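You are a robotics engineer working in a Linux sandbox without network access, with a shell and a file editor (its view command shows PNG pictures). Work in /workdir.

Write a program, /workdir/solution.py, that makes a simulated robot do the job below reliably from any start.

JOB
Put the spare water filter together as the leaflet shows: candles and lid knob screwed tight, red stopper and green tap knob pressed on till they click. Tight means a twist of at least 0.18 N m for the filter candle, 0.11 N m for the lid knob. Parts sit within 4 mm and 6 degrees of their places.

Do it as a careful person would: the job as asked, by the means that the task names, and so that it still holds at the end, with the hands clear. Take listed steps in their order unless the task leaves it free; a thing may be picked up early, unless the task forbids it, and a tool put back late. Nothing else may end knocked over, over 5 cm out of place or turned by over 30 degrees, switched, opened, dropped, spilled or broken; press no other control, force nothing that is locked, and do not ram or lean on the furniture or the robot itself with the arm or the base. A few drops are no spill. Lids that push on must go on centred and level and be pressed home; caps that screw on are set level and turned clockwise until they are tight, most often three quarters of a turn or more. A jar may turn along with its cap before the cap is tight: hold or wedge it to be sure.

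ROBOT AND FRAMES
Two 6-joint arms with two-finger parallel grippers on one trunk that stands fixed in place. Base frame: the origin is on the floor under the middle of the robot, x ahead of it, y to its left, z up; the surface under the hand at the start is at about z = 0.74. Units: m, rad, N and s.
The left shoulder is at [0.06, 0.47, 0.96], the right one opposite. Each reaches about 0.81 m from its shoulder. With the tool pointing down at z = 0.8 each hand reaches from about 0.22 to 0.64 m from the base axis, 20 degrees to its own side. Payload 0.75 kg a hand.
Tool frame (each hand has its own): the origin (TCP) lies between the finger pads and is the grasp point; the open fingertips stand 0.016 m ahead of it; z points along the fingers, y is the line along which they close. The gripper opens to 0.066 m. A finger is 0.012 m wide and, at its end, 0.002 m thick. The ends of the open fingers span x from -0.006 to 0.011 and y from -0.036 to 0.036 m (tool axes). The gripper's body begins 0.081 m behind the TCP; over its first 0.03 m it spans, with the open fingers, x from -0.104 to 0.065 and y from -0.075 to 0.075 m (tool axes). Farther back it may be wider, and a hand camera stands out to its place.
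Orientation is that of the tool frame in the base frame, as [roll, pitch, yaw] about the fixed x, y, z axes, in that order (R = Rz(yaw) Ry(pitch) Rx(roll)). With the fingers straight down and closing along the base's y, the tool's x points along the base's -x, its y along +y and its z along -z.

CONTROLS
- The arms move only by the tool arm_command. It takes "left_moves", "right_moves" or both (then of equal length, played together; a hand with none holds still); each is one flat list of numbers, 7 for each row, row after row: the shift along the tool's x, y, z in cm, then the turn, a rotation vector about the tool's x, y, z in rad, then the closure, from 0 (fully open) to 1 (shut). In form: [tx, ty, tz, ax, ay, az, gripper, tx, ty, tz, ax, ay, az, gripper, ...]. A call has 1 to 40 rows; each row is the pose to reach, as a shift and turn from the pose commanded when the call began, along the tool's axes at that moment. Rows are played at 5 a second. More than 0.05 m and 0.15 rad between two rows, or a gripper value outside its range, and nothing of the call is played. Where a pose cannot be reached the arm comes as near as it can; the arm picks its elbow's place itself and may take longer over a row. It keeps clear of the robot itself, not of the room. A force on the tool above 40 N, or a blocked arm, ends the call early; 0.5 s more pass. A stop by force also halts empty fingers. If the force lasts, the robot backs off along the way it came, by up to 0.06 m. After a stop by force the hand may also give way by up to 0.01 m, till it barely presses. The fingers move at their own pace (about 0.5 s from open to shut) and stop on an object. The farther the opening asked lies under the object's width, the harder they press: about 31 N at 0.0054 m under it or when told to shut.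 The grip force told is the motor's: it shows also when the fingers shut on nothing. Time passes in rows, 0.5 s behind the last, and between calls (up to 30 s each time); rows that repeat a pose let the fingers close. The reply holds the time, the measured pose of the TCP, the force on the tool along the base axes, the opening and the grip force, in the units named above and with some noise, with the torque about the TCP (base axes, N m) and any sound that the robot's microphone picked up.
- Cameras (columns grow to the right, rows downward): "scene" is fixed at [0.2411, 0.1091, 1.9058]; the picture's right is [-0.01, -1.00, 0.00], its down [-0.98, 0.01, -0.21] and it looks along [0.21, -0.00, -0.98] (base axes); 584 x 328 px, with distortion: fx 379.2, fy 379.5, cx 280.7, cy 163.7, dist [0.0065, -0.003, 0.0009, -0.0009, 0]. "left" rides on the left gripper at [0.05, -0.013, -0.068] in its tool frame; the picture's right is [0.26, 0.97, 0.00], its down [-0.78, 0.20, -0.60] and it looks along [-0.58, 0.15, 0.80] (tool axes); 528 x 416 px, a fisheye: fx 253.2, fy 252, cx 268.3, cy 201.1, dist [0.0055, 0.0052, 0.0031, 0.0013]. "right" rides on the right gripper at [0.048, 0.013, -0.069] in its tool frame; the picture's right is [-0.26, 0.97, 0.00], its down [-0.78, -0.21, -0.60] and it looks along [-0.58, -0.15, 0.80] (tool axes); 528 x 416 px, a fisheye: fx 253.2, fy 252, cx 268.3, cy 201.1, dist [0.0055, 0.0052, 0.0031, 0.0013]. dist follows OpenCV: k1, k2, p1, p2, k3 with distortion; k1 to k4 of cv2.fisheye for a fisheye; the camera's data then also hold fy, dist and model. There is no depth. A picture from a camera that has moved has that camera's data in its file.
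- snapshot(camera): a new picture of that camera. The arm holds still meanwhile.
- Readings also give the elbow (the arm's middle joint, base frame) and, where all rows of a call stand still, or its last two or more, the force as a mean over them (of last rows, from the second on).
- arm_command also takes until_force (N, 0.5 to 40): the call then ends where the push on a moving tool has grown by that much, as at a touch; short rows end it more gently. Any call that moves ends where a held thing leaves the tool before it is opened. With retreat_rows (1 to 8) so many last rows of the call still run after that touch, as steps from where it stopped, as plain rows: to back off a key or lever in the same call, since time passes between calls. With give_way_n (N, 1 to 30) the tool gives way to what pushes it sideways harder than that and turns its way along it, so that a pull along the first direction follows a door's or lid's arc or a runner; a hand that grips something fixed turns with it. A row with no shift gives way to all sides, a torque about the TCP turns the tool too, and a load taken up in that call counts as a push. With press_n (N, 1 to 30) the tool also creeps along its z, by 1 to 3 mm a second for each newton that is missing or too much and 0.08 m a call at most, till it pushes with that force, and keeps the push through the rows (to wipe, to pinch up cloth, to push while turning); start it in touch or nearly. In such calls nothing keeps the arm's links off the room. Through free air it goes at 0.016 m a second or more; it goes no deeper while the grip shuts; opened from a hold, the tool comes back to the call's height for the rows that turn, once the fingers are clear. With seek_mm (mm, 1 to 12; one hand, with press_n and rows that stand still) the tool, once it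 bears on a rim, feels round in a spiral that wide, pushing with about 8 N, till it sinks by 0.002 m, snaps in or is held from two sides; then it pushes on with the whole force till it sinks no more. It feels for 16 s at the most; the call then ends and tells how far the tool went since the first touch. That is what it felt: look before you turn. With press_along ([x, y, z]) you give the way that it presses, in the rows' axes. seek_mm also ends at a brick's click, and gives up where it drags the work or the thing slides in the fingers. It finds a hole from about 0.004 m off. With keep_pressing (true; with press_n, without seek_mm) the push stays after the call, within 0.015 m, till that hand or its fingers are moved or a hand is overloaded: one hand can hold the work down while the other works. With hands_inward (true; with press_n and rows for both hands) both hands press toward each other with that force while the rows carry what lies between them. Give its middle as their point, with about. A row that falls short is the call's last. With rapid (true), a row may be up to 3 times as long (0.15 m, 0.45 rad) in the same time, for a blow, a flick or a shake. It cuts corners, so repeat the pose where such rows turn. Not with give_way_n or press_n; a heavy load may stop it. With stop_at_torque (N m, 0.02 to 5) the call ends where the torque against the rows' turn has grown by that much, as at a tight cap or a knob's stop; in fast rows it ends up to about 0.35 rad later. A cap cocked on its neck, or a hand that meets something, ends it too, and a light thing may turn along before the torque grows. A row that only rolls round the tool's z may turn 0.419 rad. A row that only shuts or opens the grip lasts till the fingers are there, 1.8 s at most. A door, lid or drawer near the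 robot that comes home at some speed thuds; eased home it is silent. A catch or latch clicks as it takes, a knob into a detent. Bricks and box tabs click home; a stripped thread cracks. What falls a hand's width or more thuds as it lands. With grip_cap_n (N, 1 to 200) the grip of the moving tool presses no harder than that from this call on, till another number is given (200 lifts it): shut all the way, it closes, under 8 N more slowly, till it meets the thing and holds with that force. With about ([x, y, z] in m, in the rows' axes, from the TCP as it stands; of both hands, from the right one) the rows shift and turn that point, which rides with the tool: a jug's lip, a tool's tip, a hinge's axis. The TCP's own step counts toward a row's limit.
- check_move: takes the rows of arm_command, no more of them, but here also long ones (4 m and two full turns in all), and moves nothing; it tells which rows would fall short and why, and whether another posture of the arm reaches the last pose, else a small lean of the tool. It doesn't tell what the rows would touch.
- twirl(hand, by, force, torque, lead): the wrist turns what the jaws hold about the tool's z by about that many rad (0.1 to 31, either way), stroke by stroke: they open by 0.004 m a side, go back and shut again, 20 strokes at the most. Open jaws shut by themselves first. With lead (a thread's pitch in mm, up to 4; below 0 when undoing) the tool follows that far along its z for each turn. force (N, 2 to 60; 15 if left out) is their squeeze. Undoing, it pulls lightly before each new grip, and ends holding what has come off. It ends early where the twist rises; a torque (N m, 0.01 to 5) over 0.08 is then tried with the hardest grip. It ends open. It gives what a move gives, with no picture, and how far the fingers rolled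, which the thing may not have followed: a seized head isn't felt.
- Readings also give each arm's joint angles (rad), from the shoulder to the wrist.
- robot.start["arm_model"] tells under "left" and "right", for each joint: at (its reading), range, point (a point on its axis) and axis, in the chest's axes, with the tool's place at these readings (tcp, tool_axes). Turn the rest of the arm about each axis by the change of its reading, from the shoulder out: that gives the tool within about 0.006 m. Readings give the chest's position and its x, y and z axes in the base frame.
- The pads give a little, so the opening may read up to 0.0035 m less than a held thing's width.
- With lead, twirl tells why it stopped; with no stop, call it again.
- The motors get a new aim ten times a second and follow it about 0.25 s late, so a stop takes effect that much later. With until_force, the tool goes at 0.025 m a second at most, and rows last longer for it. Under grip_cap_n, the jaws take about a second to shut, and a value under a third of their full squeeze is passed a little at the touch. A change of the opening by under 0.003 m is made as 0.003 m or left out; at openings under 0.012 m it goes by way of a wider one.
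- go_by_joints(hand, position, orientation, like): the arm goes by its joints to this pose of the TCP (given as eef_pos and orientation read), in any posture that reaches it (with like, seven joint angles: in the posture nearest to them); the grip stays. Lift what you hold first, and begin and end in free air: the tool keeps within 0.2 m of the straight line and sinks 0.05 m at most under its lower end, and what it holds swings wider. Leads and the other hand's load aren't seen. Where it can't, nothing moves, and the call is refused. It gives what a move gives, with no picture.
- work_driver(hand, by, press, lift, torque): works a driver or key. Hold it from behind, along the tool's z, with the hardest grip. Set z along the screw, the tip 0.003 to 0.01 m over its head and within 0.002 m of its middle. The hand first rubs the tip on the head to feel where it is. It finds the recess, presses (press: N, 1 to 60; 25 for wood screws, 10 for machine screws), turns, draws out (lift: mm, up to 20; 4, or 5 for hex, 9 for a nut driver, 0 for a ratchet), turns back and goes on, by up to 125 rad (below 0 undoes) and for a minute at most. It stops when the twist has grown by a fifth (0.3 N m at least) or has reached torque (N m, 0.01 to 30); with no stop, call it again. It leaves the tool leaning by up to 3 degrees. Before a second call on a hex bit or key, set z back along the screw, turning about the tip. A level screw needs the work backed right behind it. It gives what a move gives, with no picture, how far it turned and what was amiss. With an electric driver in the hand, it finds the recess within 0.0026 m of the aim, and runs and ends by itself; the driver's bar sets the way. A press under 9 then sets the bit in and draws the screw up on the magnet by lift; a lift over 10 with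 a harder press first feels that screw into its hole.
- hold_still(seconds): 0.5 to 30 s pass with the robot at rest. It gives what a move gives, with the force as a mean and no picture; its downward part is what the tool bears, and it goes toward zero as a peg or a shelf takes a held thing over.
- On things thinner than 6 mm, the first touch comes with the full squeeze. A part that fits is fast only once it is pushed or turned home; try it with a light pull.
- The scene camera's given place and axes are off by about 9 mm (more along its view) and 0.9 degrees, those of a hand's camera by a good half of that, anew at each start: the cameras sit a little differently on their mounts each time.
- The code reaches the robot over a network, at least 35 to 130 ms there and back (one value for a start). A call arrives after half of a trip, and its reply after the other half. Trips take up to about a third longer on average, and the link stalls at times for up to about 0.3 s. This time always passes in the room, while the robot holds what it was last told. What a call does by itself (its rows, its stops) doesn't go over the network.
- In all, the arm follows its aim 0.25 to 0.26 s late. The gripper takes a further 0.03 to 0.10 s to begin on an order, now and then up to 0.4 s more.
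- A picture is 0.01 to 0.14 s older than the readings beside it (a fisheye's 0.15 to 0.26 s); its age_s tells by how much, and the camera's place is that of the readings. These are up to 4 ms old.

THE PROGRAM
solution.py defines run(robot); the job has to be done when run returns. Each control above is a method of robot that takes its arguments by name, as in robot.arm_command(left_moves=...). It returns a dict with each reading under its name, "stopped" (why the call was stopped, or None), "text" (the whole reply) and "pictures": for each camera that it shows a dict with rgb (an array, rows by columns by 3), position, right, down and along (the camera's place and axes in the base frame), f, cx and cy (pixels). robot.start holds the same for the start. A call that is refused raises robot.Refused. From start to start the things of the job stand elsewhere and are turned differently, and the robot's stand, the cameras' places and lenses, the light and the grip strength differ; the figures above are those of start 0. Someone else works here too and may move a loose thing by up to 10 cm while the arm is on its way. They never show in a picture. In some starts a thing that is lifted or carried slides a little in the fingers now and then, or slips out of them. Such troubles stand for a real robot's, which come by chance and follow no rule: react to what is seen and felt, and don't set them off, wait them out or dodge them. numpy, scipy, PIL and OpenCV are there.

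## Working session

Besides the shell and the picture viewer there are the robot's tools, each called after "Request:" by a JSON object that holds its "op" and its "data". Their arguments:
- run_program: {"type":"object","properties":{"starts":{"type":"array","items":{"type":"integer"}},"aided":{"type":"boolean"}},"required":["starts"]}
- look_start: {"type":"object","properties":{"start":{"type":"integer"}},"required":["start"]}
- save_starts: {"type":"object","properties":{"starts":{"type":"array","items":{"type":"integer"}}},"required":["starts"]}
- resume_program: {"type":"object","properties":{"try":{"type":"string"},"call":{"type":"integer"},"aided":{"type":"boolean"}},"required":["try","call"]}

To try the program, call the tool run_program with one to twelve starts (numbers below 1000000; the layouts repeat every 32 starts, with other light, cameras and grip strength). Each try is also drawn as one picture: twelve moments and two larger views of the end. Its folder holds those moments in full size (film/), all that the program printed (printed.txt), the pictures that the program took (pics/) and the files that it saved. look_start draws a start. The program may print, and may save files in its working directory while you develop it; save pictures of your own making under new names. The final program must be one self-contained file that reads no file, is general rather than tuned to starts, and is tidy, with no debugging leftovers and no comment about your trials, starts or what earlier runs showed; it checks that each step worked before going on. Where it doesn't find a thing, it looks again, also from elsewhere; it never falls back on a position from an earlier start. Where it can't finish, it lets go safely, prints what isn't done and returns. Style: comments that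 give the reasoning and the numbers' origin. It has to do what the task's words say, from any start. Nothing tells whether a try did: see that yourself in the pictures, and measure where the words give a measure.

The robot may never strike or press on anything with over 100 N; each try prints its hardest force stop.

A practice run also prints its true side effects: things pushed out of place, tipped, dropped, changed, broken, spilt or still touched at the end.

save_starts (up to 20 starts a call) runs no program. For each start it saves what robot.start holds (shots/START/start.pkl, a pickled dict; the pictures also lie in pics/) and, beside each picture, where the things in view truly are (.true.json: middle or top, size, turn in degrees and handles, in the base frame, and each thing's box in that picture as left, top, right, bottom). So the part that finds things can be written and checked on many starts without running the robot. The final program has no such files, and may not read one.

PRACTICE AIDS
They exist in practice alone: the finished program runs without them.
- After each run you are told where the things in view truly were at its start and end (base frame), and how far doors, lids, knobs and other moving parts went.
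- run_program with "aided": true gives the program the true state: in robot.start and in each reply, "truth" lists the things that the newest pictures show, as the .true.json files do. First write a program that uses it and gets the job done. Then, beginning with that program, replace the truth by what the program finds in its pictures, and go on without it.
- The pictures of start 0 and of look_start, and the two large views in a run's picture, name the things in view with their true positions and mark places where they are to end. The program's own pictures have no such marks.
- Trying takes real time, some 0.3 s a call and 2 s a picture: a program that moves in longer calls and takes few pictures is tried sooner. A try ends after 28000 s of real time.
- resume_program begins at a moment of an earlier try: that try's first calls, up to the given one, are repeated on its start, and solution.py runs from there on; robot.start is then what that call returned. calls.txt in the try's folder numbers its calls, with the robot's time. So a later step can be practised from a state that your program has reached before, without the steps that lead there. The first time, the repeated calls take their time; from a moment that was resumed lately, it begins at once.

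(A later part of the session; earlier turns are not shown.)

```bash
cd /workdir && cat src/g_job.py; cat exp/full.py; cat exp/devjob.py
```

```text
# ----------------------------------------------------------------------------
# The job
# ----------------------------------------------------------------------------

class Job(Hands):
    site = None

    def one(self, kind):
        return self.things(kind)[0]

    def loose(self, kind):
        """The thing of this kind that is to be fitted next: the nearest to the right arm, as that clears the way."""
        return min((thing for thing in self.things(kind) if not thing.fitted),
                   key=lambda thing: norm(thing.middle - SHOULDER["right"]))

    def carry_out(self, move, seat=None):
        """Make a move; one that leads to `seat` ends with the thing in the hand. The seat's carrier is looked at first,
        and by the same arm, so that this arm's errors cancel."""
        target = move.target
        if target.carrier:
            self.confirm(target.carrier, self.views_of(target.T[:3, 3] + 0.015 * UP, 2, 0.13, [move.arm]))
        self.take(move)
        if target is not seat:
            self.set_down(move.arm, target)

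    def bring(self, thing, seat, depth):
        """Bring a thing over a seat that takes it `depth` deep. Returns its arm, and the seat as turned."""
        for _ in range(8):
            self.carry_out(self.next_move(thing, seat), seat)
            if thing.arm:
                return thing.arm, self.hover(thing.arm, seat, depth)
        raise Mishap(f"the {thing.name} cannot be brought to its place")

    def insert(self, thing, seat, depth):
        arm, seat = self.bring(thing, seat, depth)
        self.feel_in(arm, seat, depth)
        return arm, seat

    def misfit(self, thing, seat):
        """The pose of a thing in its seat's frame, from two looks at it and its carrier."""
        views = self.views_of(apply(thing.T, thing.kind.height * UP), 2)
        self.sighted(seat.carrier, views, JUST_SEEN, span=0)
        self.confirm(thing, views, ASKEW)
        return inv(seat.T) @ thing.T

    def lay_on(self, thing, seat, depth):
        """Fit a part that only rests on its carrier. Caught on the rim, one side of it would stay 8 mm high or more."""
        self.let_go(*self.insert(thing, seat, depth))
        error = self.misfit(thing, seat)
        off = apply(error, thing.kind.middle) - thing.kind.middle
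        if max(norm(off[:2]), off[2]) > 3.5 * MM or angle_between(error[:3, 2], UP) * thing.kind.reach > 3 * MM:
            raise Mishap(f"the {thing.name} sits askew")
        thing.fitted = True

    def snap_on(self, thing, seat, depth, most):
        arm, seat = self.insert(thing, seat, depth)
        self.press(arm, most)
        self.let_go(arm, seat)
        thing.fitted = thing.fast = True

    def screw_on(self, kind, seat, turns, tight):
        """Screw a part on, or go on with one that a mishap left on its thread: pulling that would lift its carrier."""
        begun = [thing for thing in self.things(kind) if thing.fitted and not thing.fast]
        thing = begun[0] if begun else self.loose(kind)
        if thing.fitted:
            arm = self.grasp_in_place(thing).arm
            thing.put(inv(arm.tool) @ thing.T, arm=arm)
            arm.held, thing.hold = thing, HOLDS[kind]
        else:
            # The thread's mouth centres a part from 2 mm off, but is too shallow to feel; the turns will tell.
            arm, seat = self.bring(thing, seat, 9 * MM)
            self.land(arm, seat.T, 9 * MM)
        thing.fitted = True
        try:
            # A part that is tight more than half a turn early is cocked, or the hand has met something.
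            thing.fast = self.screw(arm, turns, tight) and thing.turned > 2 * np.pi * (turns - 0.5)
            if not thing.fast:
                self.unscrew(arm, turns)
                thing.fitted = False
                raise Mishap(f"the {thing.name} did not run true on its thread")
        finally:
            if thing.fitted:
                self.let_go(arm, seat)

    # The steps

    def place_crock(self):
        """The crock stands too far out for a hand to point down over it, and is too heavy to lift: it is drawn nearer.
        While its rim is free, this also brings it back if somebody has moved it."""
        crock = self.one(CROCK)
        if self.site is None:
            self.site = self.choose_site(crock)
        for _ in range(20):
            if norm((crock.T[:3, 3] - self.site)[:2]) < (0.025 if crock.fitted else 0.012):
                crock.fitted = True
                return
            hindrances = self.in_the_way(crock, self.site)
            if hindrances:
                thing, takers, allowed = hindrances[0]
                self.carry_out(self.next_move(thing, takers=takers, keep_clear=allowed))
            else:
                self.drag(crock)
        raise Mishap("the crock does not come to the building site")

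    def drag(self, crock):
        move, leg = self.drag_leg(crock, self.site)
        self.grasp(move)
        self.haul(move, crock, shift(*np.outer(leg, np.linspace(0, 1, int(norm(leg) / 0.04) + 2)[1:])))
        self.orient(crock)

    def fit_tap_knob(self):
        self.place_crock()
        # It clicks at about 16 N; from 22 N on, a push on the tap tips the crock.
        self.snap_on(self.loose(TAP_KNOB), Seat(self.one(CROCK), PEG), 7 * MM, most=20)

    def fit_cartridge(self):
        self.place_crock()
        self.lay_on(self.loose(CARTRIDGE), Seat(self.one(CROCK), shift(z=0.022)), 13 * MM)

    def fit_collar(self):
        self.place_crock()
        collar = self.loose(COLLAR)
        self.lay_on(collar, Seat(self.one(CROCK), shift(z=0.112)), 8 * MM)
        collar.offset = shift(*collar.offset[:3, 3])  # it is round, so it can hand the crock's turn on to the chamber

    def fit_chamber(self):
        chamber, collar = self.loose(CHAMBER), self.one(COLLAR)
        if chamber.marks is CHAMBER.marks:
            self.orient(chamber)
        self.lay_on(chamber, Seat(collar, shift(z=0.0097), keyed=True), 10 * MM)
        # One socket is easily taken for the other if the chamber did not stand level, so its turn is found once more.
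        chamber.fitted = False
        self.orient(chamber)
        if angle_between(chamber.T[:3, 0], collar.T[:3, 0]) > 20 * DEG:
            raise Mishap("the upper chamber faces the wrong way")
        chamber.fitted = True

    def off_centre(self, thing):
        """The chamber's or the lid's shift and turn in the crock's frame. All of the filter is fitted to the same
        pictures, so that the arm's errors cancel; those at the tap tell the crock's turn."""
        crock = self.one(CROCK)
        views = self.views_of(apply(crock.T, PEG[:3, 3]), 2)
        self.confirm(crock, views)
        views += self.views_of(apply(thing.T, 0.05 * UP), 2, 0.16)
        self.confirm(thing, views, NEARBY * [1, 1, 1, 1, 1, 3])
        stack = [part for kind in (CROCK, COLLAR, CHAMBER, LID) for part in self.things(kind) if part.fitted]
        adjust(views, dict.fromkeys(stack, NEARBY * [1, 1, 1, 0.1, 0.1, 1]), self.world, (3, 2, 2))
        return untwist(inv(crock.T) @ thing.T) * [1, 1, 0, 0, 0, thing.kind is CHAMBER]

    def square_up(self, kind, handle, slack):
        """The chamber has 3 mm of play on the collar and turns freely, and screwing shifts it. Slide it, or the lid and
        it along with that, to within `slack` of the crock's axis and 3 degrees of the tap's line."""
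        crock, thing = self.one(CROCK), self.one(kind)
        for attempt in range(5):
            error = self.off_centre(thing)
            # A haul is good to 1 mm only, so with each try a little more is put up with.
            if norm(error[:2]) < slack + 0.3 * MM * attempt and abs(error[5]) < (3 + 0.4 * attempt) * DEG:
                return
            move = self.grasp_in_place(self.one(handle))
            axis, back = shift(*thing.T[:3, 3]), -crock.T[:3, :3] @ error[:3]
            shares = np.linspace(0, 1, int(abs(error[5]) / 0.1) + 2)[1:]
            self.haul(move, thing, shift(*np.outer(back, shares)) @ axis @ spin("z", -error[5] * shares) @ inv(axis))
        raise Mishap(f"the {thing.name} does not come into line with the crock")

    def fit_stopper(self):
        # It clicks at about 21 N.
        self.snap_on(self.loose(STOPPER), Seat(self.one(CHAMBER), STOPPER_HOLE @ shift(z=0.0038)), 6 * MM, most=28)

    def fit_seal(self, socket):
        seal = self.loose(SEAL)
        arm, seat = self.insert(seal, Seat(self.one(CHAMBER), socket @ shift(z=0.003)), 7.5 * MM)
        self.let_go(arm, seat)
        views = self.views_of(seal.middle, 2)
        self.sighted(seat.carrier, views, JUST_SEEN, span=0)
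        # Black shows badly in the chamber's shade, so the edges decide; a bare socket's rim gives a third of them.
        self.sighted(seal, views, JUST_SEEN, span=0, least=-1)
        if support(views, seal, self.world) < 0.55:
            raise lost(seal, "the seal does not lie round its socket")
        seal.fitted = True

    def fit_candle(self, socket):
        # The twist reads up to 0.1 N m high, so both screws are made that much tighter than asked.
        self.screw_on(CANDLE, Seat(self.one(CHAMBER), socket @ shift(z=0.004)), turns=3, tight=0.3)

    def fit_lid(self):
        self.lay_on(self.loose(LID), Seat(self.one(CHAMBER), shift(z=0.087)), 8 * MM)

    def fit_lid_knob(self):
        self.screw_on(LID_KNOB, Seat(self.one(LID), shift(z=0.034)), turns=4, tight=0.22)

    def steps(self):
        """The leaflet's steps, in its order."""
        return [("find the parts", self.survey), ("place the crock", self.place_crock),
                ("press the tap knob on", self.fit_tap_knob), ("put the cartridge in", self.fit_cartridge),
                ("put the collar on", self.fit_collar), ("put the upper chamber on", self.fit_chamber),
                ("line the upper chamber up", lambda: self.square_up(CHAMBER, CHAMBER, 4 * MM)),
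                ("press the stopper in", self.fit_stopper),
                ("put the first seal on", lambda: self.fit_seal(SOCKETS[0])),
                ("put the second seal on", lambda: self.fit_seal(SOCKETS[1])),
                ("screw the first candle in", lambda: self.fit_candle(SOCKETS[0])),
                ("screw the second candle in", lambda: self.fit_candle(SOCKETS[1])),
                ("line the upper chamber up again", lambda: self.square_up(CHAMBER, CHAMBER, 1.8 * MM)),
                ("put the lid on", self.fit_lid), ("screw the lid knob on", self.fit_lid_knob),
                ("centre the lid", lambda: self.square_up(LID, LID_KNOB, 2.4 * MM)),
                ("take the hands away", lambda: [self.park(arm) for arm in self.arms])]

    def persist(self, step):
        """Do a step; after a mishap, free the hands and begin it anew."""
        for attempt in range(8):
            try:
                if attempt:
                    self.free_hands()
                if attempt == 3:
                    self.take_stock()
                return step()
            except Mishap as mishap:
                print(f"{mishap}; trying again")
        raise Trouble("it went wrong too often")

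    def give_up(self):
        """Put down what the hands hold and take them away. What finds no proper place is set down right where it is."""
        try:
            self.free_hands()
        except (Mishap, Trouble):
            for arm in self.arms:
                if arm.held:
                    drop = apply(arm.tool @ arm.held.T, arm.held.kind.skin)[:, 2].min() - TABLE
                    arm.glide(shift(z=-drop) @ arm.tool, until_force=12)
                    self.let_go(arm, Seat(None, arm.tool @ arm.held.T))
        for arm in self.arms:
            self.park(arm)


def run(robot):
    job = Job(robot)
    steps = job.steps()
    try:
        while steps:
            job.persist(steps[0][1])
            steps.pop(0)
        print("The filter is put together.")
    except Exception as trouble:  # whatever it is, the hands must not stay on the work
        print(f"Giving up: {trouble}. Not done: {'; '.join(name for name, _ in steps)}.")
        try:
            job.give_up()
        except Exception as more:
            print(f"The hands could not be taken away: {more}.")
def run(robot): whole(robot)


# ---- dev wrapper: logging and checkpoints
import os, time, traceback
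KINDS = {k.name: k for k in (CROCK, CHAMBER, LID, COLLAR, CARTRIDGE, SEAL, TAP_KNOB, LID_KNOB, STOPPER, CANDLE, HOLDER, LEAFLET)}
ALL_HOLDS = [h for k in HOLDS for h in [HOLDS[k]] + PINCHES.get(k, [])]
def state_of(job):
    W = job.world
    return dict(arms=[{k: v for k, v in a.__dict__.items() if k not in ('link', 'held')} for a in job.arms], calls=CALLS[0],
                things=[(t.name, {k: v for k, v in t.__dict__.items() if k not in ('kind', 'arm', 'marks', 'carrier', 'hold', 'bound_for')}, t.arm and t.arm.side, len(t.marks) > len(t.kind.marks),
                         t.carrier and W.index(t.carrier), t.hold and ALL_HOLDS.index(t.hold)) for t in W],
                rest={k: v for k, v in job.__dict__.items() if k in ('table', 'site')})
def restore(job, s):
    for a, d in zip(job.arms, s['arms']): a.__dict__.update(d); a.held = None; a.aim = a.aim - a.__dict__.pop('sag', 0)
    job.world = []; job.__dict__.update(s['rest'])
    for n, d, side, keyed, carrier, hold in s['things']:
        t = Thing(KINDS[n], np.eye(4)); t.__dict__.update(d); job.world.append(t); t.hold = None if hold is None else ALL_HOLDS[hold]
        if keyed: t.marks = t.kind.marks + t.kind.keys
        if side: t.arm = [a for a in job.arms if a.side == side][0]; t.arm.held = t
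    for t, e in zip(job.world, s['things']): t.carrier = None if e[4] is None else job.world[e[4]]
# ---- end of shared part
LOG = open('log.txt', 'w'); CALLS = [0]; T0 = time.time(); SPENT = [0.0]
def log(*a): print(f'[{CALLS[0]}]', *a, file=LOG, flush=True)
def print_(*a): log('MISHAP', *a)
_print = print
def print(*a, **k): (_print if k else print_)(*a, **k)
_call = Link.call; LAST = {}
def call(self, control, **k):
    if time.time() - T0 > LIMIT[0]: raise RuntimeError('dev time limit')
    t = time.time(); r = _call(self, control, **k); CALLS[0] += 1; SPENT[0] += time.time() - t
    if r.get('stopped') or control == 'arm_command' and re.sub('stops so far[^|]*', '', extra(r)): log('   >>', control, {a: b for a, b in k.items() if 'moves' not in a}, re.sub('; the commanded pose.*|the force on the tool changed by as much as was asked', '', extra(r)))
    if 'truth' in r:
        now = {}
        for e in r['truth']: now.setdefault(e['name'], []).append(np.array(e['centre']))
        hands = np.array([r.get(s + '_eef_pos', self.reply[s + '_eef_pos']) for s in ('left', 'right')])
        for n, ps in now.items():
            if n in LAST and len(LAST[n]) == len(ps):
                for p in ps:
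                    o = min(LAST[n], key=lambda o: norm(o - p))
                    if norm(o - p) > 0.008 and norm(hands - p).min() > 0.13 and LAST.get('#' + n) == CALLS[0] - 1: log('   MOVED', n, o, p, 'hands', norm(hands - p).round(2))
            LAST[n] = ps; LAST['#' + n] = CALLS[0]
    job = JOB[0]
    for arm in job.arms if job and 'truth' in r and 'left_eef_pos' in r else ():
        t = arm.held; ts = truth_of(t.kind, r['truth']) if t else []
        if ts:
            e = min(ts, key=lambda e: norm(arm.tool[:3, 3] - e['centre'])); p = apply(inv(arm.tool), e['centre'] + GAUGE); o = HELD.get(arm.side)
            if False and o and o[0] is t and norm(o[1] - p) > 3 * MM and arm.closure > 1 - t.hold.width / FULL_OPENING and 'stop_at_torque' not in k: log('   SLID', t.name, ((p - o[1]) / MM).round(1), 'tilt', o[2], e['tilt'], f'w {arm.width / MM:.1f} z {arm.tool[2, 3]:.3f} F {arm.load:.0f}', control, len(k.get(arm.side + '_moves', [])) // 7)
            HELD[arm.side] = (t, p, e['tilt'])
        elif not t: HELD[arm.side] = None
    return r
LIMIT = [5400]; JOB = [None]; HELD = {}; GAUGE = np.zeros(3)
Link.call = call
def gauge(job):
    tt = job.link.reply.get('truth', [])
    d = [t.middle - min((e['centre'] for e in truth_of(t.kind, tt)), key=lambda c: norm(t.middle - c)) for t in job.world if t.kind not in (CROCK, LEAFLET) and truth_of(t.kind, tt)]
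    if d and not GAUGE.any(): GAUGE[:2] = np.median(d, 0)[:2]; log('GAUGE', GAUGE)
def checkpoint(job, name):
    gauge(job)
    pickle.dump(state_of(job), open(f'ck_{name}.pkl', 'wb')); log('CHECKPOINT', name, f't={job.link.reply["time"]:.0f} real={time.time() - T0:.0f} in calls={SPENT[0]:.0f} cpu={time.process_time():.0f} mem={__import__("resource").getrusage(0).ru_maxrss // 1024}')
def resume(job, path):
    s = pickle.load(open('/workdir/runs/' + path, 'rb')); restore(job, s); CALLS[0] = s['calls']
def where(job, thing):
    T = thing.T if thing.arm is None else thing.arm.tool @ thing.T
    T = shift(*-GAUGE) @ T
    return miss(thing, job.link.reply['truth'], T) if 'truth' in job.link.reply else thing.name
_look = Hands.look
def look(self, arm):
    v = _look(self, arm)
    pickle.dump((arm.side, v.lens, arm.width, state_of(self), self.link.reply.get('truth')), open(f'view_{CALLS[0]:04d}.pkl', 'wb')); v.n = CALLS[0]
    return v
Hands.look = look
_sighted = Hands.sighted
def sighted(self, thing, views, *a, **k):
    before = thing.T; r = _sighted(self, thing, views, *a, **k); d = inv(before) @ thing.T
    log(f'  saw {"held " if thing.arm else ""}{where(self, thing)} score {evidence(views, thing, self.world):.2f} n {thing.in_sight:.0f} moved {norm(thing.middle - apply(before, thing.kind.middle)) / MM:.1f}/{norm(untwist(d)[3:]) / DEG:.1f}')
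    return r
Hands.sighted = sighted
def traced(name, show=lambda self, r, *a, **k: ''):
    f = getattr(Job, name)
    def g(self, *a, **k):
        r = f(self, *a, **k); log(f' {name} {show(self, r, *a, **k)}'); return r
    setattr(Job, name, g)
def rel(job, thing, carrier):
    """true place of thing's middle in the carrier's true frame, mm"""
    if 'truth' not in job.link.reply: return ''
    tt = job.link.reply['truth']; T = thing.T if thing.arm is None else thing.arm.tool @ thing.T; m = apply(T, thing.kind.middle)
    a = truth_of(thing.kind, tt); c = truth_of(carrier.kind, tt)
    if not a or not c: return 'no truth'
    a = min(a, key=lambda t: norm(m - t['centre'])); C = from_truth(c[0]).T
    return f"{thing.name} in {carrier.name}: {' '.join('%.1f' % v for v in apply(inv(C), a['centre']) / MM)} tilt {a['tilt']} yaw {a['yaw']:.0f}/{c[0]['yaw']:.0f}"
def stack(job):
    tt = job.link.reply.get('truth', []); c = truth_of(CROCK, tt)
    if not c: return 'no crock in truth'
    C = from_truth(c[0]).T; C[2, 3] = TABLE
    return f"STACK {(C[:2, 3] / MM).round(0)} {c[0]['yaw']} t{c[0]['tilt']} " + ' '.join(f"| {t['name'].split()[-1]} {' '.join('%.0f' % v for v in apply(inv(C), t['centre']) / MM)}" + (f" y{wrap((t['yaw'] - c[0]['yaw']) * DEG) / DEG:.0f}" if 'chamber' in t['name'] else '') + (f" t{t['tilt']}" if t['tilt'] else '')
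        for t in tt if t['name'] in NAMES and t is not c[0] and norm((t['centre'] - C[:3, 3])[:2]) < 0.125 and t['centre'][2] > 0.775)
traced('next_move', lambda s, m, *a, **k: f'{m.thing.name} {m.arm.side} {"" if m.hold is HOLDS[m.thing.kind] else "pinch "}lean {lean_of(m.tool) / DEG:.0f} cost {m.cost:.1f} from {m.thing.middle[:2].round(3)} -> {m.target.carrier and m.target.carrier.name} {m.target.T[:3, 3].round(3)}')
traced('grasp', lambda s, r, m: f'{m.thing.name} width {m.arm.width / MM:.1f} tool miss {((m.arm.tool[:3, 3] - m.tool[:3, 3]) / MM).round(1)}')
SEAT = [None]
_hover = Job.hover
def hover(self, arm, seat, depth):
    SEAT[0] = seat; return _hover(self, arm, seat, depth)
Job.hover = hover
traced('lower', lambda s, r, arm, *a, **k: f'{r / MM:.1f} F {arm.load:.0f}' + (f' held {where(s, arm.held)} | {rel(s, arm.held, SEAT[0].carrier) if SEAT[0] and SEAT[0].carrier else ""}' if arm.held else ''))
_close_on = Job.close_on
def close_on(self, arm, thing, hold):
    a = arm.tool[:3, 3]
    try: _close_on(self, arm, thing, hold)
    finally: log(f' close {thing.name} w {arm.width / MM:.1f} relax moved {((a - RELAX[0]) / MM).round(1)} close moved {((arm.tool[:3, 3] - a) / MM).round(1)} F {arm.load:.0f}')
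Job.close_on = close_on
_relax = Arm.relax; RELAX = [0]
def relax(self): RELAX[0] = self.tool[:3, 3]; _relax(self)
Arm.relax = relax
_slide = Job.look_for_slide
def slide(self, arm):
    b = arm.held.T; v = _slide(self, arm)
    if abs(b - arm.held.T).max() > 1e-6: log('  slide accepted', where(self, arm.held))
    return v
Job.look_for_slide = slide
_let_go = Job.let_go
def let_go(self, arm, seat):
    t = arm.held; _let_go(self, arm, seat); log(' let_go', where(self, t), rel(self, t, seat.carrier) if seat.carrier else '')
Job.let_go = let_go
traced('press', lambda s, r, arm, most: f'F {arm.load:.0f}')
traced('drag_leg', lambda s, r, *a: f'{r[0].arm.side} {r[1]}')
traced('misfit', lambda s, e, t, seat: f'{t.name} {(e[:3, 3] / MM).round(1)} tilt {angle_between(e[:3, 2], UP) / DEG:.1f} yaw {np.arctan2(e[1, 0], e[0, 0]) / DEG:.1f} | {rel(s, t, seat.carrier)}')
traced('find_again', lambda s, r, t: where(s, t))
traced('screw', lambda s, r, arm, *a: f'{r} turned {arm.held.turned:.1f} twist {arm.twist:.3f}')
traced('haul', lambda s, r, arm, t, m: where(s, t))
traced('off_centre', lambda s, r, t: f'{t.name} {(r[:2] / MM).round(1)} {r[5] / DEG:.1f} | {rel(s, t, s.one(CROCK))}')
_turning = Job.turning
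def turning(self, arm, centre, angles, *a, **k):
    part = arm.tool @ arm.held.T
    log(f'    turn q5 {arm.q[5]:.2f} twist {arm.twist:.3f} F {np.round(arm.reading("wrist_force")).astype(int)} off {((part[:3, 3] - centre) / MM).round(1)} w {arm.width / MM:.1f} | {rel(self, arm.held, SEAT[0].carrier)}')
    return _turning(self, arm, centre, angles, *a, **k)
Job.turning = turning
def begin(robot):
    """A job, resumed from the checkpoint of /workdir/exp/resume.txt (lines: run/ck) whose time fits, else fresh."""
    job = JOB[0] = Job(robot); job.stage = 0
    if robot.start['time'] > 1:
        S = [(p, pickle.load(open('/workdir/runs/' + p, 'rb'))) for p in open('/workdir/exp/resume.txt').read().split()]
        p = min(S, key=lambda e: sum(abs(d['aim'] - a.q).sum() for d, a in zip(e[1]['arms'], job.arms)))[0]
        resume(job, p); log('resumed', p); job.stage = int(p.split('ck_')[1][:-4]) + 1
    return job
def whole(robot, last=99):
    job = begin(robot)
    try:
        for k, (name, step) in list(enumerate(job.steps()))[job.stage:last + 1]:
            log('STEP', name); job.persist(step); log(stack(job)); checkpoint(job, k)
        log('DONE')
    except Exception:
        log('FAILED', traceback.format_exc())
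        try: job.give_up(); log('GAVE UP')
        except Exception: log('GIVE UP FAILED', traceback.format_exc())
    return job
```

```bash
cd /workdir && cat src/d_vision.py
```

```text
# ----------------------------------------------------------------------------
# Seeing. A thing is found by its colour, then its model's outline is fitted to the edges in the pictures.
# ----------------------------------------------------------------------------

def over(value, level, width):
    return np.clip(0.5 + 0.5 * (value - level) / width, 0, 1)


def every(*tests):
    return np.minimum.reduce(tests)


# Colours in u = log(red/green), v = log(blue/green) and l = mean log brightness, which shading leaves much alone.
# Each camera's cast is taken out by bringing the table's wood to WOOD.
WOOD = np.array([0.17, -0.31, 4.62])
COLOURS = {
    "sky": lambda u, v, l: every(over(v, 0.0, 0.06), over(-u, 0.08, 0.05), over(-v, -0.45, 0.08), over(l, 3.9, 0.2)),
    "blue": lambda u, v, l: every(over(v, 0.25, 0.2), over(v - u, 0.6, 0.2)),
    "wood": lambda u, v, l: every(over(u - v, 0.36, 0.06), over(-u, -0.32, 0.05), over(l, 3.6, 0.2)),
    "cream": lambda u, v, l: every(over(v - u, -0.34, 0.07), over(u - v, 0.06, 0.07), over(l, 3.7, 0.2)),
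    "white": lambda u, v, l: every(over(v - u, -0.25, 0.1), over(l, 4.1, 0.2), over(u, -0.12, 0.05)),
    "stone": lambda u, v, l: every(over(v - u, -0.25, 0.1), over(l, 3.7, 0.2), over(u, -0.16, 0.05)),
    "muted": lambda u, v, l: every(over(-v, -0.3, 0.08), over(-u, -0.4, 0.1)),
    "black": lambda u, v, l: every(COLOURS["muted"](u, v, l), over(-l, -4.15, 0.2), over(v, -0.26, 0.08)),
    "dark": lambda u, v, l: every(COLOURS["muted"](u, v, l), over(-l, -3.95, 0.2), over(u, -0.25, 0.06)),
    "grey": lambda u, v, l: every(over(u, -0.13, 0.05), COLOURS["finger"](u, v, l - 0.1)),
    "gloss": lambda u, v, l: np.maximum(COLOURS["dark"](u, v, l), COLOURS["grey"](u, v, l)),
    "hole": lambda u, v, l: every(over(-l, -4.2, 0.3), over(-v, -0.1, 0.1)),
    "finger": lambda u, v, l: every(over(-l, -4.6, 0.2), over(v, -0.16, 0.08), over(u, -0.2, 0.06),
                                    over(-v, -0.25, 0.08)),
    "red": lambda u, v, l: over(u + v / 2, 0.38, 0.15),
    "brass": lambda u, v, l: over(-v, 0.3, 0.15),
    "green": lambda u, v, l: every(over(-u, 0.15, 0.2), over(-v, 0.2, 0.1)),
}


def sample(image, pixels):
    """An image's values at these pixels. Images are kept as bytes or words to save memory, and read as 0 to 1."""
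    flat = np.ascontiguousarray(pixels.reshape(-1, pixels.shape[-2], 2), np.float32)
    values = cv2.remap(image, flat, None, cv2.INTER_LINEAR, borderMode=cv2.BORDER_REPLICATE)
    return values.reshape(pixels.shape[:-1] + image.shape[2:]) / np.float32(np.iinfo(image.dtype).max)


def log_colour(rgb):
    """The logarithm of colours from 0 to 1, in grey levels; the 6 levels added keep the grain in the dark down."""
    return np.log(255 * rgb + 6)


class View:
    """A hand camera's picture, with the posture in which it was taken."""

    def __init__(self, arm, picture):
        self.arm, self.lens, self.opening = arm, picture, arm.width
        u, _, vt = np.linalg.svd(np.stack([picture["right"], picture["down"], picture["along"]], 1))
        self.q = arm.ideal_ik(pose(picture["position"], u @ vt) @ inv(GIVEN_MOUNT[arm.side]))
        self.rgb = cv2.GaussianBlur(picture["rgb"] * np.uint16(257), (0, 0), 0.7)
        self.likeness, self.nudge = {}, np.eye(4)
        self.mask_fingers()
        self.cast = arm.cast = self.find_cast()

    @property
    def camera(self):
        return self.nudge @ self.arm.fk(self.q) @ self.arm.mount

    def seen_from(self, thing):
        """A thing's pose in the camera's frame."""
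        return inv(self.arm.mount if thing.arm is self.arm else self.camera) @ thing.T

    def tones(self, cast):
        red, green, blue = cv2.split(log_colour(self.rgb / np.float32(65535)))
        return [tone - np.float32(c) for tone, c in zip((red - green, blue - green, (red + green + blue) / 3), cast)]

    def find_cast(self):
        """How far the table's wood is from WOOD; a picture that shows little of it keeps the camera's last cast. In the
        first picture, the warmer half of the ground ahead of the robot is taken for wood."""
        cast = self.arm.cast
        if cast is None:
            ahead = CELLS[norm((CELLS[..., :2] - [0.46, 0]) / [0.16, 0.55]) < 1]
            pixels = self.project(apply(inv(self.camera), ahead))
            columns, rows = pixels[sample(self.usable, pixels) > 0.99].astype(int).T
            u, v, l = (tone[rows, columns] for tone in self.tones(WOOD))
            cast = np.median(np.c_[u, v, l][u - v >= np.median(u - v)], 0)
        u, v, l = self.tones(cast)
        wood = (u - v > 0.35) & (l > 3.8) & (u > 0.05) & (u < 0.35)
        return cast + (np.median(np.c_[u[wood], v[wood], l[wood]], 0) - WOOD if wood.sum() > 15000 else 0)

    def like(self, colour):
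        if colour not in self.likeness:
            self.likeness[colour] = (255 * COLOURS[colour](*self.tones(self.cast))).astype(np.uint8)
        return self.likeness[colour]

    def project(self, points):
        """Camera frame to pixels, by OpenCV's fisheye model."""
        lens, k = self.lens, self.lens["dist"]
        r = np.hypot(points[..., 0], points[..., 1]) + 1e-12
        t = np.minimum(np.arctan2(r, points[..., 2]), 1.5)
        s = t * t
        scale = t * (1 + s * (k[0] + s * (k[1] + s * (k[2] + s * k[3])))) / r
        return np.stack([lens["f"] * scale * points[..., 0] + lens["cx"],
                         lens["fy"] * scale * points[..., 1] + lens["cy"]], -1)

    def mask_fingers(self):
        """Masks: `fingers`, `lit` for the inside of the lens's circle, and `usable` for what is lit beside them."""
        mask = np.zeros(self.rgb.shape[:2], np.uint8)
        corners = finger_corners(self.opening, 2)
        rings = np.stack([corners, (corners + np.roll(corners, -1, 2)) / 2], 3).reshape(2, -1, 8, 3)
        for finger in np.round(16 * self.project(apply(inv(self.arm.mount), rings))).astype(np.int32):
            for a, b in zip(finger, finger[1:]):
                for k in range(8):
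                    cv2.fillConvexPoly(mask, cv2.convexHull(np.array([a[k], a[k - 1], b[k], b[k - 1]])), 255, 8, 4)
        self.lit = cv2.circle(0 * mask, (round(self.lens["cx"]), round(self.lens["cy"])), 267, 255, -1)
        self.lit[:4] = self.lit[-4:] = self.lit[:, :4] = self.lit[:, -4:] = 0
        self.fingers = mask
        self.usable = self.lit & ~cv2.dilate(mask, np.ones((7, 7), np.uint8))

    def open_ground(self, world):
        """`usable` without what the tall things cover."""
        mask = self.usable.copy()
        for thing in world:
            if thing.kind in (CROCK, CHAMBER) and thing.arm is None:
                points = apply(self.seen_from(thing), thing.kind.solids[0].skin(15 * MM))
                if points[:, 2].min() > 0:
                    cv2.fillConvexPoly(mask, cv2.convexHull(self.project(points).astype(np.int32)), 0)
        return mask

    def outline(self, thing, others):
        """The visible stretches of a thing's marks, and of the parts that are fast on it: (colour, points, outward
        directions) in the camera's frame."""
        T = self.seen_from(thing)
        middle = apply(T, thing.kind.middle)
        size = np.arcsin(min(1, thing.kind.reach / norm(middle)))
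        if angle_between(middle, UP) > 1.05 + size:
            return []
        covers = [(inv(T), thing.kind)]
        for other in others:
            if other is not thing and other.arm in (None, self.arm):
                U = self.seen_from(other)
                there = apply(U, other.kind.middle)
                if (norm(there) - other.kind.reach < norm(middle) + thing.kind.reach
                        and angle_between(there, middle) < size + np.arcsin(min(1, other.kind.reach / norm(there)))):
                    covers.append((inv(U), other.kind))
        parts = [other for other in others if other.fast and other.carrier is thing]
        stretches = [stretch for part in parts for stretch in self.outline(part, others)]
        for mark in thing.shown:
            points, outward = mark.outline(inv(T)[:3, 3], max(1.5 * MM, 0.018 * norm(middle)))
            points, outward = apply(T, points), outward @ T[:3, :3].T
            clear = points + 0.8 * MM * (outward - unit(points))
            seen = np.ones(len(points), bool)
            for back, kind in covers:
                for solid in kind.solids:
                    seen[seen] = ~solid.hides(apply(back, clear[seen]), back[:3, 3])
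            if seen.sum() > 2:
                stretches.append((mark.colour, points[seen], outward[seen]))
        return stretches

    def finger_outline(self):
        """The same for the fingers' own edges, which show where the camera sits on the hand."""
        corners = apply(inv(self.arm.mount), finger_corners(self.opening, 4)[:, :21])
        points = ((corners[:, 1:] + corners[:, :-1]) / 2).reshape(-1, 3)
        normal = unit(np.cross(np.diff(corners, axis=1).reshape(-1, 3), points))
        ahead, behind = (sample(self.fingers, self.project(points + s * normal * norm(points)[:, None]))
                         for s in (0.01, -0.01))
        rim = abs(ahead - behind) > 0.9
        return [("finger", points[rim], (normal * np.sign(behind - ahead)[:, None])[rim])]

    def edges(self, colour, points, outward, reach):
        """Search across the outline, `reach` pixels either way, for where the colour ends.

        Returns how far out (pixels) the edge lies, how a point's shift changes that, and which points are in sight and
        which of those have an edge."""
        pixels = self.project(points)
        slopes = np.stack([(self.project(points + 1e-6 * e) - pixels) / 1e-6 for e in np.eye(3)], 2)
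        along = np.einsum("nij,nj->ni", slopes, np.cross(unit(points), outward))
        normal = unit(along[:, ::-1] * [1, -1])
        normal *= np.sign(np.einsum("ni,nij,nj->n", normal, slopes, outward))[:, None]
        steps = np.arange(-reach - 4, reach + 4.01, 0.5)
        line = pixels[:, None] + steps[:, None] * normal[:, None]
        total = np.cumsum(np.c_[np.zeros(len(line)), sample(self.like(colour), line)], 1)
        j = np.arange(8, len(steps) - 8)
        drop = (total[:, j] - total[:, j - 6] - total[:, j + 7] + total[:, j + 1]) / 6
        if reach < 6:
            # Stains, shade and odd backgrounds defeat the colour test, so close by any sharp change counts for half.
            log = log_colour(sample(self.rgb, line))
            drop = np.maximum(drop, 0) + 0.5 * np.minimum(norm(log[:, j - 3] - log[:, j + 3]) / 0.5, 1)
        best = np.argmax(drop * (1 - 0.3 * (steps[j] / reach) ** 2), 1)
        rows = np.arange(len(line))
        # The colour test says which edge it is; the steepest change of the raw colour says where exactly.
        profile = sample(self.rgb, line[rows[:, None], j[best][:, None] + np.arange(-8, 9)])
        shade = np.einsum("nkc,nc->nk", profile, profile[:, 2:5].mean(1) - profile[:, 12:15].mean(1))
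        slope = np.maximum(shade[:, 2:-4] - shade[:, 4:-2], 0)
        slope = np.maximum(slope - 0.5 * slope.max(1, keepdims=True), 0)
        offset = steps[j[best]] + 0.5 * (slope @ np.arange(-5, 6)) / (slope.sum(1) + 1e-11)
        usable = self.lit if colour == "finger" else self.usable
        in_sight = sample(usable, pixels) > 0.99
        found = in_sight & (drop[rows, best] > 0.4) & (sample(usable, pixels + offset[:, None] * normal) > 0.99)
        return offset, np.einsum("ni,nij->nj", normal, slopes), in_sight, found

    def equations(self, stretches, reach):
        """Weighted normal equations for a small motion (in the camera's frame) that takes an outline to its edges."""
        H, g, counts = np.zeros((6, 6)), np.zeros(6), np.zeros(2)
        for colour, points, outward in stretches:
            offset, slope, in_sight, found = self.edges(colour, points, outward, reach)
            J = np.c_[slope, np.cross(points, slope)]
            # Neighbouring edge points err alike (facets, shading), so each counts as good to 1.2 pixels only.
            scale = max(0.8, reach / 4)
            weight = found / (1 + (offset / scale) ** 2) / (1.5 * scale) ** 2
            H += J.T @ (J * weight[:, None])
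            g += J.T @ (weight * offset)
            counts += in_sight.sum(), (found & (abs(offset) < 2)).sum()
        return H, g, counts


def carry(T):
    """The 6x6 matrix that takes a small motion from the frame T into the frame in which T is given."""
    R, p = T[:3, :3], T[:3, 3]
    return np.block([[R, np.cross(p, R.T).T], [np.zeros((3, 3)), R]])


# How far things may lie from where they are expected (standard deviations of shift and turn).
ON_TABLE = np.array([0.03, 0.03, 0.3 * MM, 0.002, 0.002, 0.5])
# How far an arm's joint offsets, base and camera mount lie from the ideal (the task's figures for readings and
# cameras), and how far a single posture lies from what these explain.
ARM_SPREAD = np.r_[0.015, 0.015, 0.015, 0.05, 0.05, 0.05, millimetres(9, 3, 3), [0.005] * 3, millimetres(3, 3, 5.5),
                   [0.006] * 3]
POSTURE_SPREAD = np.r_[[0.3 * MM] * 3, [0.0012] * 3]


def adjust(views, spreads, world, reaches, arms=()):
    """Least squares for the poses of the things in `spreads`, and for the calibration of `arms`, over all views.

    `spreads` maps each thing to its freedom: along and about the axes of the base frame (of the tool, if it is held),
    at its middle. Returns for each thing how many outline points are in sight and how many of them lie on an edge."""
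    things = list(spreads)
    prior = np.concatenate([spreads[t] for t in things] + [POSTURE_SPREAD] * len(views) + [ARM_SPREAD] * len(arms))
    slot = {item: slice(6 * k, 6 * k + 6) for k, item in enumerate(things + list(views))}
    slot.update({arm: slice(6 * len(slot) + 18 * k, 6 * len(slot) + 18 * k + 18) for k, arm in enumerate(arms)})
    x = np.zeros(len(prior))
    for arm in arms:
        x[slot[arm]] = np.r_[arm.offsets, untwist(shift(*-arm.shoulder) @ arm.base @ shift(*arm.shoulder)),
                             untwist(inv(GIVEN_MOUNT[arm.side]) @ arm.mount)]
    first = {thing: (thing.T, shift(*thing.middle)) for thing in things}
    for view in views:
        view.nudge = np.eye(4)
    for reach in reaches:
        H, g = np.diag(prior ** -2.0), -x / prior**2
        counts = {thing: np.zeros(2) for thing in things}
        for view in views:
            arm, camera = view.arm, view.camera
            # How the parameters move what the camera sees: by its mount (all), and by the arm (what isn't in the hand).
            by_mount, by_arm = np.zeros((2, 6, len(x)))
            by_arm[:, slot[view]] = -carry(inv(camera) @ shift(*camera[:3, 3]))
            if arm in arms:
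                joints = zip(arm.chain(view.q + arm.offsets), (5, 4, 4, 5, 4, 5),  # 4: turn about y, 5: about z
                             (arm.sign, 1, 1, arm.sign, 1, arm.sign))
                turns = np.array([sign * carry(inv(camera) @ arm.base @ T)[:, axis] for T, axis, sign in joints]).T
                by_arm[:, slot[arm]][:, :12] = -np.c_[turns, carry(inv(camera) @ shift(*arm.shoulder))]
                by_mount[:, slot[arm]][:, 12:] = -np.eye(6)
                h, b, _ = view.equations(view.finger_outline(), reach)
                share = 2 / len(views)  # the fingers look the same in every view
                H += share * by_mount.T @ h @ by_mount
                g += share * by_mount.T @ b
            for thing in things:
                h, b, count = view.equations(view.outline(thing, world), reach)
                if count[0]:
                    A = by_mount + (by_arm if thing.arm is None else 0)
                    A[:, slot[thing]] = carry(inv(camera if thing.arm is None else arm.mount) @ shift(*thing.middle))
                    H += A.T @ h @ A
                    g += A.T @ b
                    counts[thing] += count
        x += np.linalg.solve(H, g)
        for thing, (T, centre) in first.items():
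            thing.T = centre @ twist(x[slot[thing]]) @ inv(centre) @ T
        for arm in arms:
            values = x[slot[arm]]
            arm.offsets = values[:6].copy()
            arm.base = shift(*arm.shoulder) @ twist(values[6:12]) @ shift(*-arm.shoulder)
            arm.mount = GIVEN_MOUNT[arm.side] @ twist(values[12:])
        for view in views:
            centre = shift(*(view.arm.fk(view.q) @ view.arm.mount)[:3, 3])
            view.nudge = centre @ twist(x[slot[view]]) @ inv(centre)
            if arms:
                view.mask_fingers()
    return counts


def match(views, thing, world, span=0.0, step=MM):
    """Shift a thing over the table to where its colour best fills its outline and ends there. Returns that score, which
    is about 0.7 for a thing in plain sight and 0 for none."""
    line = np.arange(-round(span / step), round(span / step) + 1) * step
    shifts = np.stack(np.meshgrid(line, line, [0]), -1).reshape(-1, 3)
    total, weight = np.zeros((2, len(shifts)))
    for view in views:
        moves = shifts @ view.camera[:3, :3]
        for colour, points, outward in view.outline(thing, world):
            # Samples on both sides of the outline, out to a step or to 3 pixels.
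            depth = np.array([-1, -0.5, 0.5, 1])[:, None, None] * max(step, 0.012 * norm(points[0]))
            pixels = view.project(points + depth * outward + moves[:, None, None])
            like, usable = sample(view.like(colour), pixels), sample(view.usable, pixels).min(1)
            inside, outside = like[:, :2].mean(1), like[:, 2:].mean(1)
            total += (usable * (inside - np.minimum(outside, inside + 0.3))).sum(1)
            weight += usable.sum(1)
    scores = total / (weight + 10 + 0.1 * weight.max())
    thing.T, thing.in_sight = shift(*shifts[scores.argmax()]) @ thing.T, weight[scores.argmax()]
    return scores.max()


def support(views, thing, world):
    """The share of a thing's visible outline that lies on edges: 0.6 to 1 in the right pose even in deep shade, and
    about 0.3 when 4 mm off."""
    in_sight, on_edge = sum((view.equations(view.outline(thing, world), 3)[2] for view in views), np.zeros(2))
    return on_edge / max(in_sight, 1)


SEEN = 0.18  # the least evidence that shows a thing to be there


def evidence(views, thing, world):
    """How surely the views show a thing where it is believed to be: mostly by colour, but in shade by its edges too."""
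    return match(views, thing, world) + 0.3 * (support(views, thing, world) - 0.5)


def on_its_head(view, thing):
    """Whether the hole in the foot of a standing thing shows at its top."""
    circles = np.array([circle(24) * share * thing.kind.bore + thing.kind.height * UP for share in (0.5, 1.8)])
    hole, beside = log_colour(sample(view.rgb, view.project(apply(view.seen_from(thing), circles)))).mean((1, 2))
    return beside - hole > 0.3


def find_turn(views, thing, world):
    """Turn a round thing till its keys lie on their colour. A white tap over a grey floor shows little by colour, so
    the present turn is tried too, and the turn is kept that puts most of the keys' outline on edges."""
    kind, scores, tries = thing.kind, [], []
    turns, thing.marks = thing.T @ spin("z", np.arange(0, 360, 6) * DEG), kind.keys
    for thing.T in turns:
        scores.append(match(views, thing, world, step=2.5 * MM) * thing.in_sight)
    summits = [k for k in np.argsort(scores)[::-1] if scores[k] >= max(scores[k - 1], scores[(k + 1) % len(scores)])]
    for thing.T in turns[summits[:3] + [0]]:
        thing.marks = kind.marks + kind.keys
        adjust(views, {thing: ON_TABLE}, world, (8, 5, 3, 2))
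        thing.marks = kind.keys
        in_sight, on_edge = sum(view.equations(view.outline(thing, world), 2)[2] for view in views)
        tries.append((on_edge + (match(views, thing, world) - 0.5) * in_sight, thing.T))
    thing.T, thing.marks = max(tries, key=lambda pair: pair[0])[1], kind.marks + kind.keys


# The ground within the arms' reach, at the table's height, in cells of 4 mm.
CELL = 4 * MM
CELLS = shift(np.arange(0.1, 0.95, CELL)[:, None], np.arange(-0.8, 0.8, CELL), TABLE)[..., :3, 3].copy()


def footprint(points):
    """The cells under the hull of these points."""
    cells = np.round((points[:, :2] - CELLS[0, 0, :2]) / CELL)[:, ::-1].astype(np.int32)
    return cv2.fillConvexPoly(np.zeros(CELLS.shape[:2], np.uint8), cv2.convexHull(cells), 1)


def cell_of(place):
    index = np.round((place[..., :2] - CELLS[0, 0, :2]) / CELL).astype(int)
    return tuple(np.moveaxis(np.clip(index, 0, np.array(CELLS.shape[:2]) - 1), -1, 0))


def floors(things):
    """For each cell, the place where a small thing that is dropped there comes down."""
    ground = CELLS.copy()
    for thing in things:
        if thing.kind.floor and not thing.lies:
            cells = footprint(apply(thing.T, thing.kind.solids[0].skin(15 * MM)))
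            ground[..., 2] = np.maximum(ground[..., 2], cells * (thing.T[2, 3] + thing.kind.floor))
    return ground


def colour_map(views, colour, height, world=(), ground=CELLS):
    """For each cell, how much of the colour the views show at that height over the ground; near views count more."""
    total, weight = np.zeros((2,) + CELLS.shape[:2], np.float32)
    for view in views:
        points = apply(inv(view.camera), ground + height * UP)
        pixels = view.project(points)
        raised = ground[..., 2] > TABLE
        in_sight = np.where(raised, sample(view.usable, pixels), sample(view.open_ground(world), pixels))
        w = in_sight * (0.25 / norm(points)) ** 2
        total += w * sample(view.like(colour), pixels)
        weight += w
    return total / (weight + 0.1)


def table_top(views):
    """For each cell, how far it lies inside the table's edge: that of the hull of the largest stretch of wood."""
    wood = cv2.morphologyEx((colour_map(views, "wood", 0) > 0.5).astype(np.uint8), cv2.MORPH_OPEN, np.ones((3, 3)))
    outlines = cv2.findContours(wood, cv2.RETR_EXTERNAL, cv2.CHAIN_APPROX_SIMPLE)[0]
    if not outlines:
        raise Trouble("the table is not to be seen")
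    top = cv2.fillConvexPoly(0 * wood, cv2.convexHull(max(outlines, key=cv2.contourArea)), 1)
    return CELL * cv2.distanceTransform(np.pad(top, 1), cv2.DIST_L2, 5)[1:-1, 1:-1]


def blobs(values, radius):
    """A map that is high where a patch about that wide stands out from its surroundings."""
    size = radius / CELL
    return cv2.GaussianBlur(values, (0, 0), size / 2) - 0.7 * cv2.GaussianBlur(values, (0, 0), 2 * size)


def peaks(values, apart, count):
    """The cells with the highest values, at least `apart` from each other."""
    values, found = values.copy(), []
    while len(found) < count and values.max() > 0.03:
        found.append(np.unravel_index(values.argmax(), values.shape))
        values[norm(CELLS - CELLS[found[-1]]) < apart] = 0
    return found


def nearest(views, place, count=8):
    """The views that have a place in sight from closest by."""
    def distance(view):
        point = apply(inv(view.camera), place)
        return norm(point) * (3 - 2 * sample(view.usable, view.project(point[None]))[0])
    return sorted(views, key=distance)[:count]


def search(views, kind, world, allowed, fit=True, fallen=False):
    """The likeliest places on the allowed cells for a thing of this kind, as (score, thing), the best first. One that
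    has fallen may also lie on its side, or on top of another."""
    found, standing = [], [other for other in world if other.arm is None]
    ground = floors(standing) if fallen and not kind.big else CELLS
    for rest in kind.rests[:1 + fallen]:
        middle = apply(rest, kind.middle * UP)
        height, radius = (kind.height, 6 * MM) if kind is HOLDER else (middle[2], min(kind.radius, 0.1))
        colours = colour_map(views, Thing(kind, rest).shown[0].colour, height, world, ground)
        values = blobs(colours, radius) * allowed * (gaps(ground + max(height, 8 * MM) * UP, standing) > MM)
        yaws = np.arange(0, 360, 15 if fallen else 30) * DEG if rest[2, 2] < 0.9 else [0]
        if kind is LEAFLET:
            yaws = np.arange(-130, -49, 10) * DEG
        if kind is HOLDER:
            values, turned = holes_in_line(values)
        for cell in peaks(values, 1.5 * radius, 5):
            if kind is HOLDER:
                yaws = turned[cell] + np.array([0, np.pi])
            close = nearest(views, ground[cell])
            tries = [Thing(kind, shift(*ground[cell]) @ spin("z", yaw) @ shift(*-middle[:2]) @ rest) for yaw in yaws]
            scores = [match(close, thing, world, radius, radius / 5) for thing in tries]
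            for k in np.argsort(scores)[::-1][:3]:
                if fit:
                    adjust(close, {tries[k]: ON_TABLE}, world, (12, 12, 6, 3) if kind.big else (5, 4, 3))
                    scores[k] = evidence(close, tries[k], world)
                # What would cut into a known thing is likely just an edge or the shadow of that thing.
                cuts = fit and gaps(apply(tries[k].T, kind.skin), standing).min() < (-8 if fallen else -1.4) * MM
                found.append((scores[k] / (1 + cuts), tries[k]))
    return sorted(found, key=lambda pair: -pair[0])


def holes_in_line(values):
    """From a map of dark spots: for each cell, how well it is the middle one of the holder's three, and along what."""
    values = np.maximum(values, 0)
    wide = cv2.dilate(values, np.ones((3, 3)))
    yaws = np.arange(0, 180, 3) * DEG
    steps = np.round(np.c_[np.cos(yaws), np.sin(yaws)] * HOLDER_HOLES[2][0, 3] / CELL).astype(int)
    fits = np.array([np.cbrt(values * np.roll(wide, step, (0, 1)) * np.roll(wide, -step, (0, 1))) for step in steps])
    return fits.max(0), yaws[fits.argmax(0)]


def share_out(views, kinds, world, allowed, fit=True):
    """Find one thing for each entry of `kinds` and add it to the world. Where kinds look alike, the places are dealt
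    out among them so that they fit best as a whole. Returns the kinds that were not found."""
    found = [pair for kind in dict.fromkeys(kinds) for pair in search(views, kind, world, allowed, fit)]
    places = {}  # under a place's best candidate, the best of each kind there
    for score, thing in sorted(found, key=lambda pair: -pair[0]):
        if score > (SEEN if fit else 0.15) and not any(overlap(thing, other) for other in world):
            first = next((other for other in places if overlap(thing, other)), thing)
            places.setdefault(first, {}).setdefault(thing.kind, (score, thing))
    offers = [[place.get(kind, (0, None)) for place in places.values()] for kind in kinds]
    missing = list(kinds)
    for row, column in zip(*linear_sum_assignment([[score for score, _ in row] for row in offers], maximize=True)):
        if offers[row][column][1]:
            world.append(offers[row][column][1])
            missing.remove(kinds[row])
    return missing


def overlap(thing, other):
    """Whether two things that look alike are so close that they can only be one and the same."""
    groups = {SEAL, LID_KNOB}, {CANDLE, CARTRIDGE}, {COLLAR, LID, CHAMBER}
    alike = any({thing.kind, other.kind} <= group for group in groups)
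    return alike and other.arm is None and norm(thing.middle - other.middle) < thing.kind.radius + 5 * MM


def first_sight(views, arms):
    """Calibrate the arms and find all things in the survey's views. Returns the things, the kinds that are missing,
    and the table's map."""
    world, missing = [], []
    # The three big blue parts are plain to see even through uncalibrated arms, so they come first.
    table = table_top(views)
    for kinds in ([COLLAR, LID], [CHAMBER]):
        missing += share_out(views, kinds, world, table > 10 * MM, fit=False)
        adjust(views, dict.fromkeys(world, ON_TABLE), world, (30, 30, 20, 20, 12, 8, 5, 3), arms)
    table = table_top(views)
    missing += share_out(views, [CROCK, LEAFLET], world, table > 10 * MM)
    for crock in [thing for thing in world if thing.kind is CROCK]:
        find_turn(nearest(views, crock.middle), crock, world)
    for kinds in ([CANDLE, CANDLE, CARTRIDGE, TAP_KNOB, STOPPER], [SEAL, SEAL, LID_KNOB], [HOLDER]):
        missing += share_out(views, kinds, world, table > 10 * MM)
    adjust(views, {thing: ON_TABLE for thing in world if thing.kind is not LEAFLET}, world, (4, 3, 2), arms)
    return world, missing, table
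```

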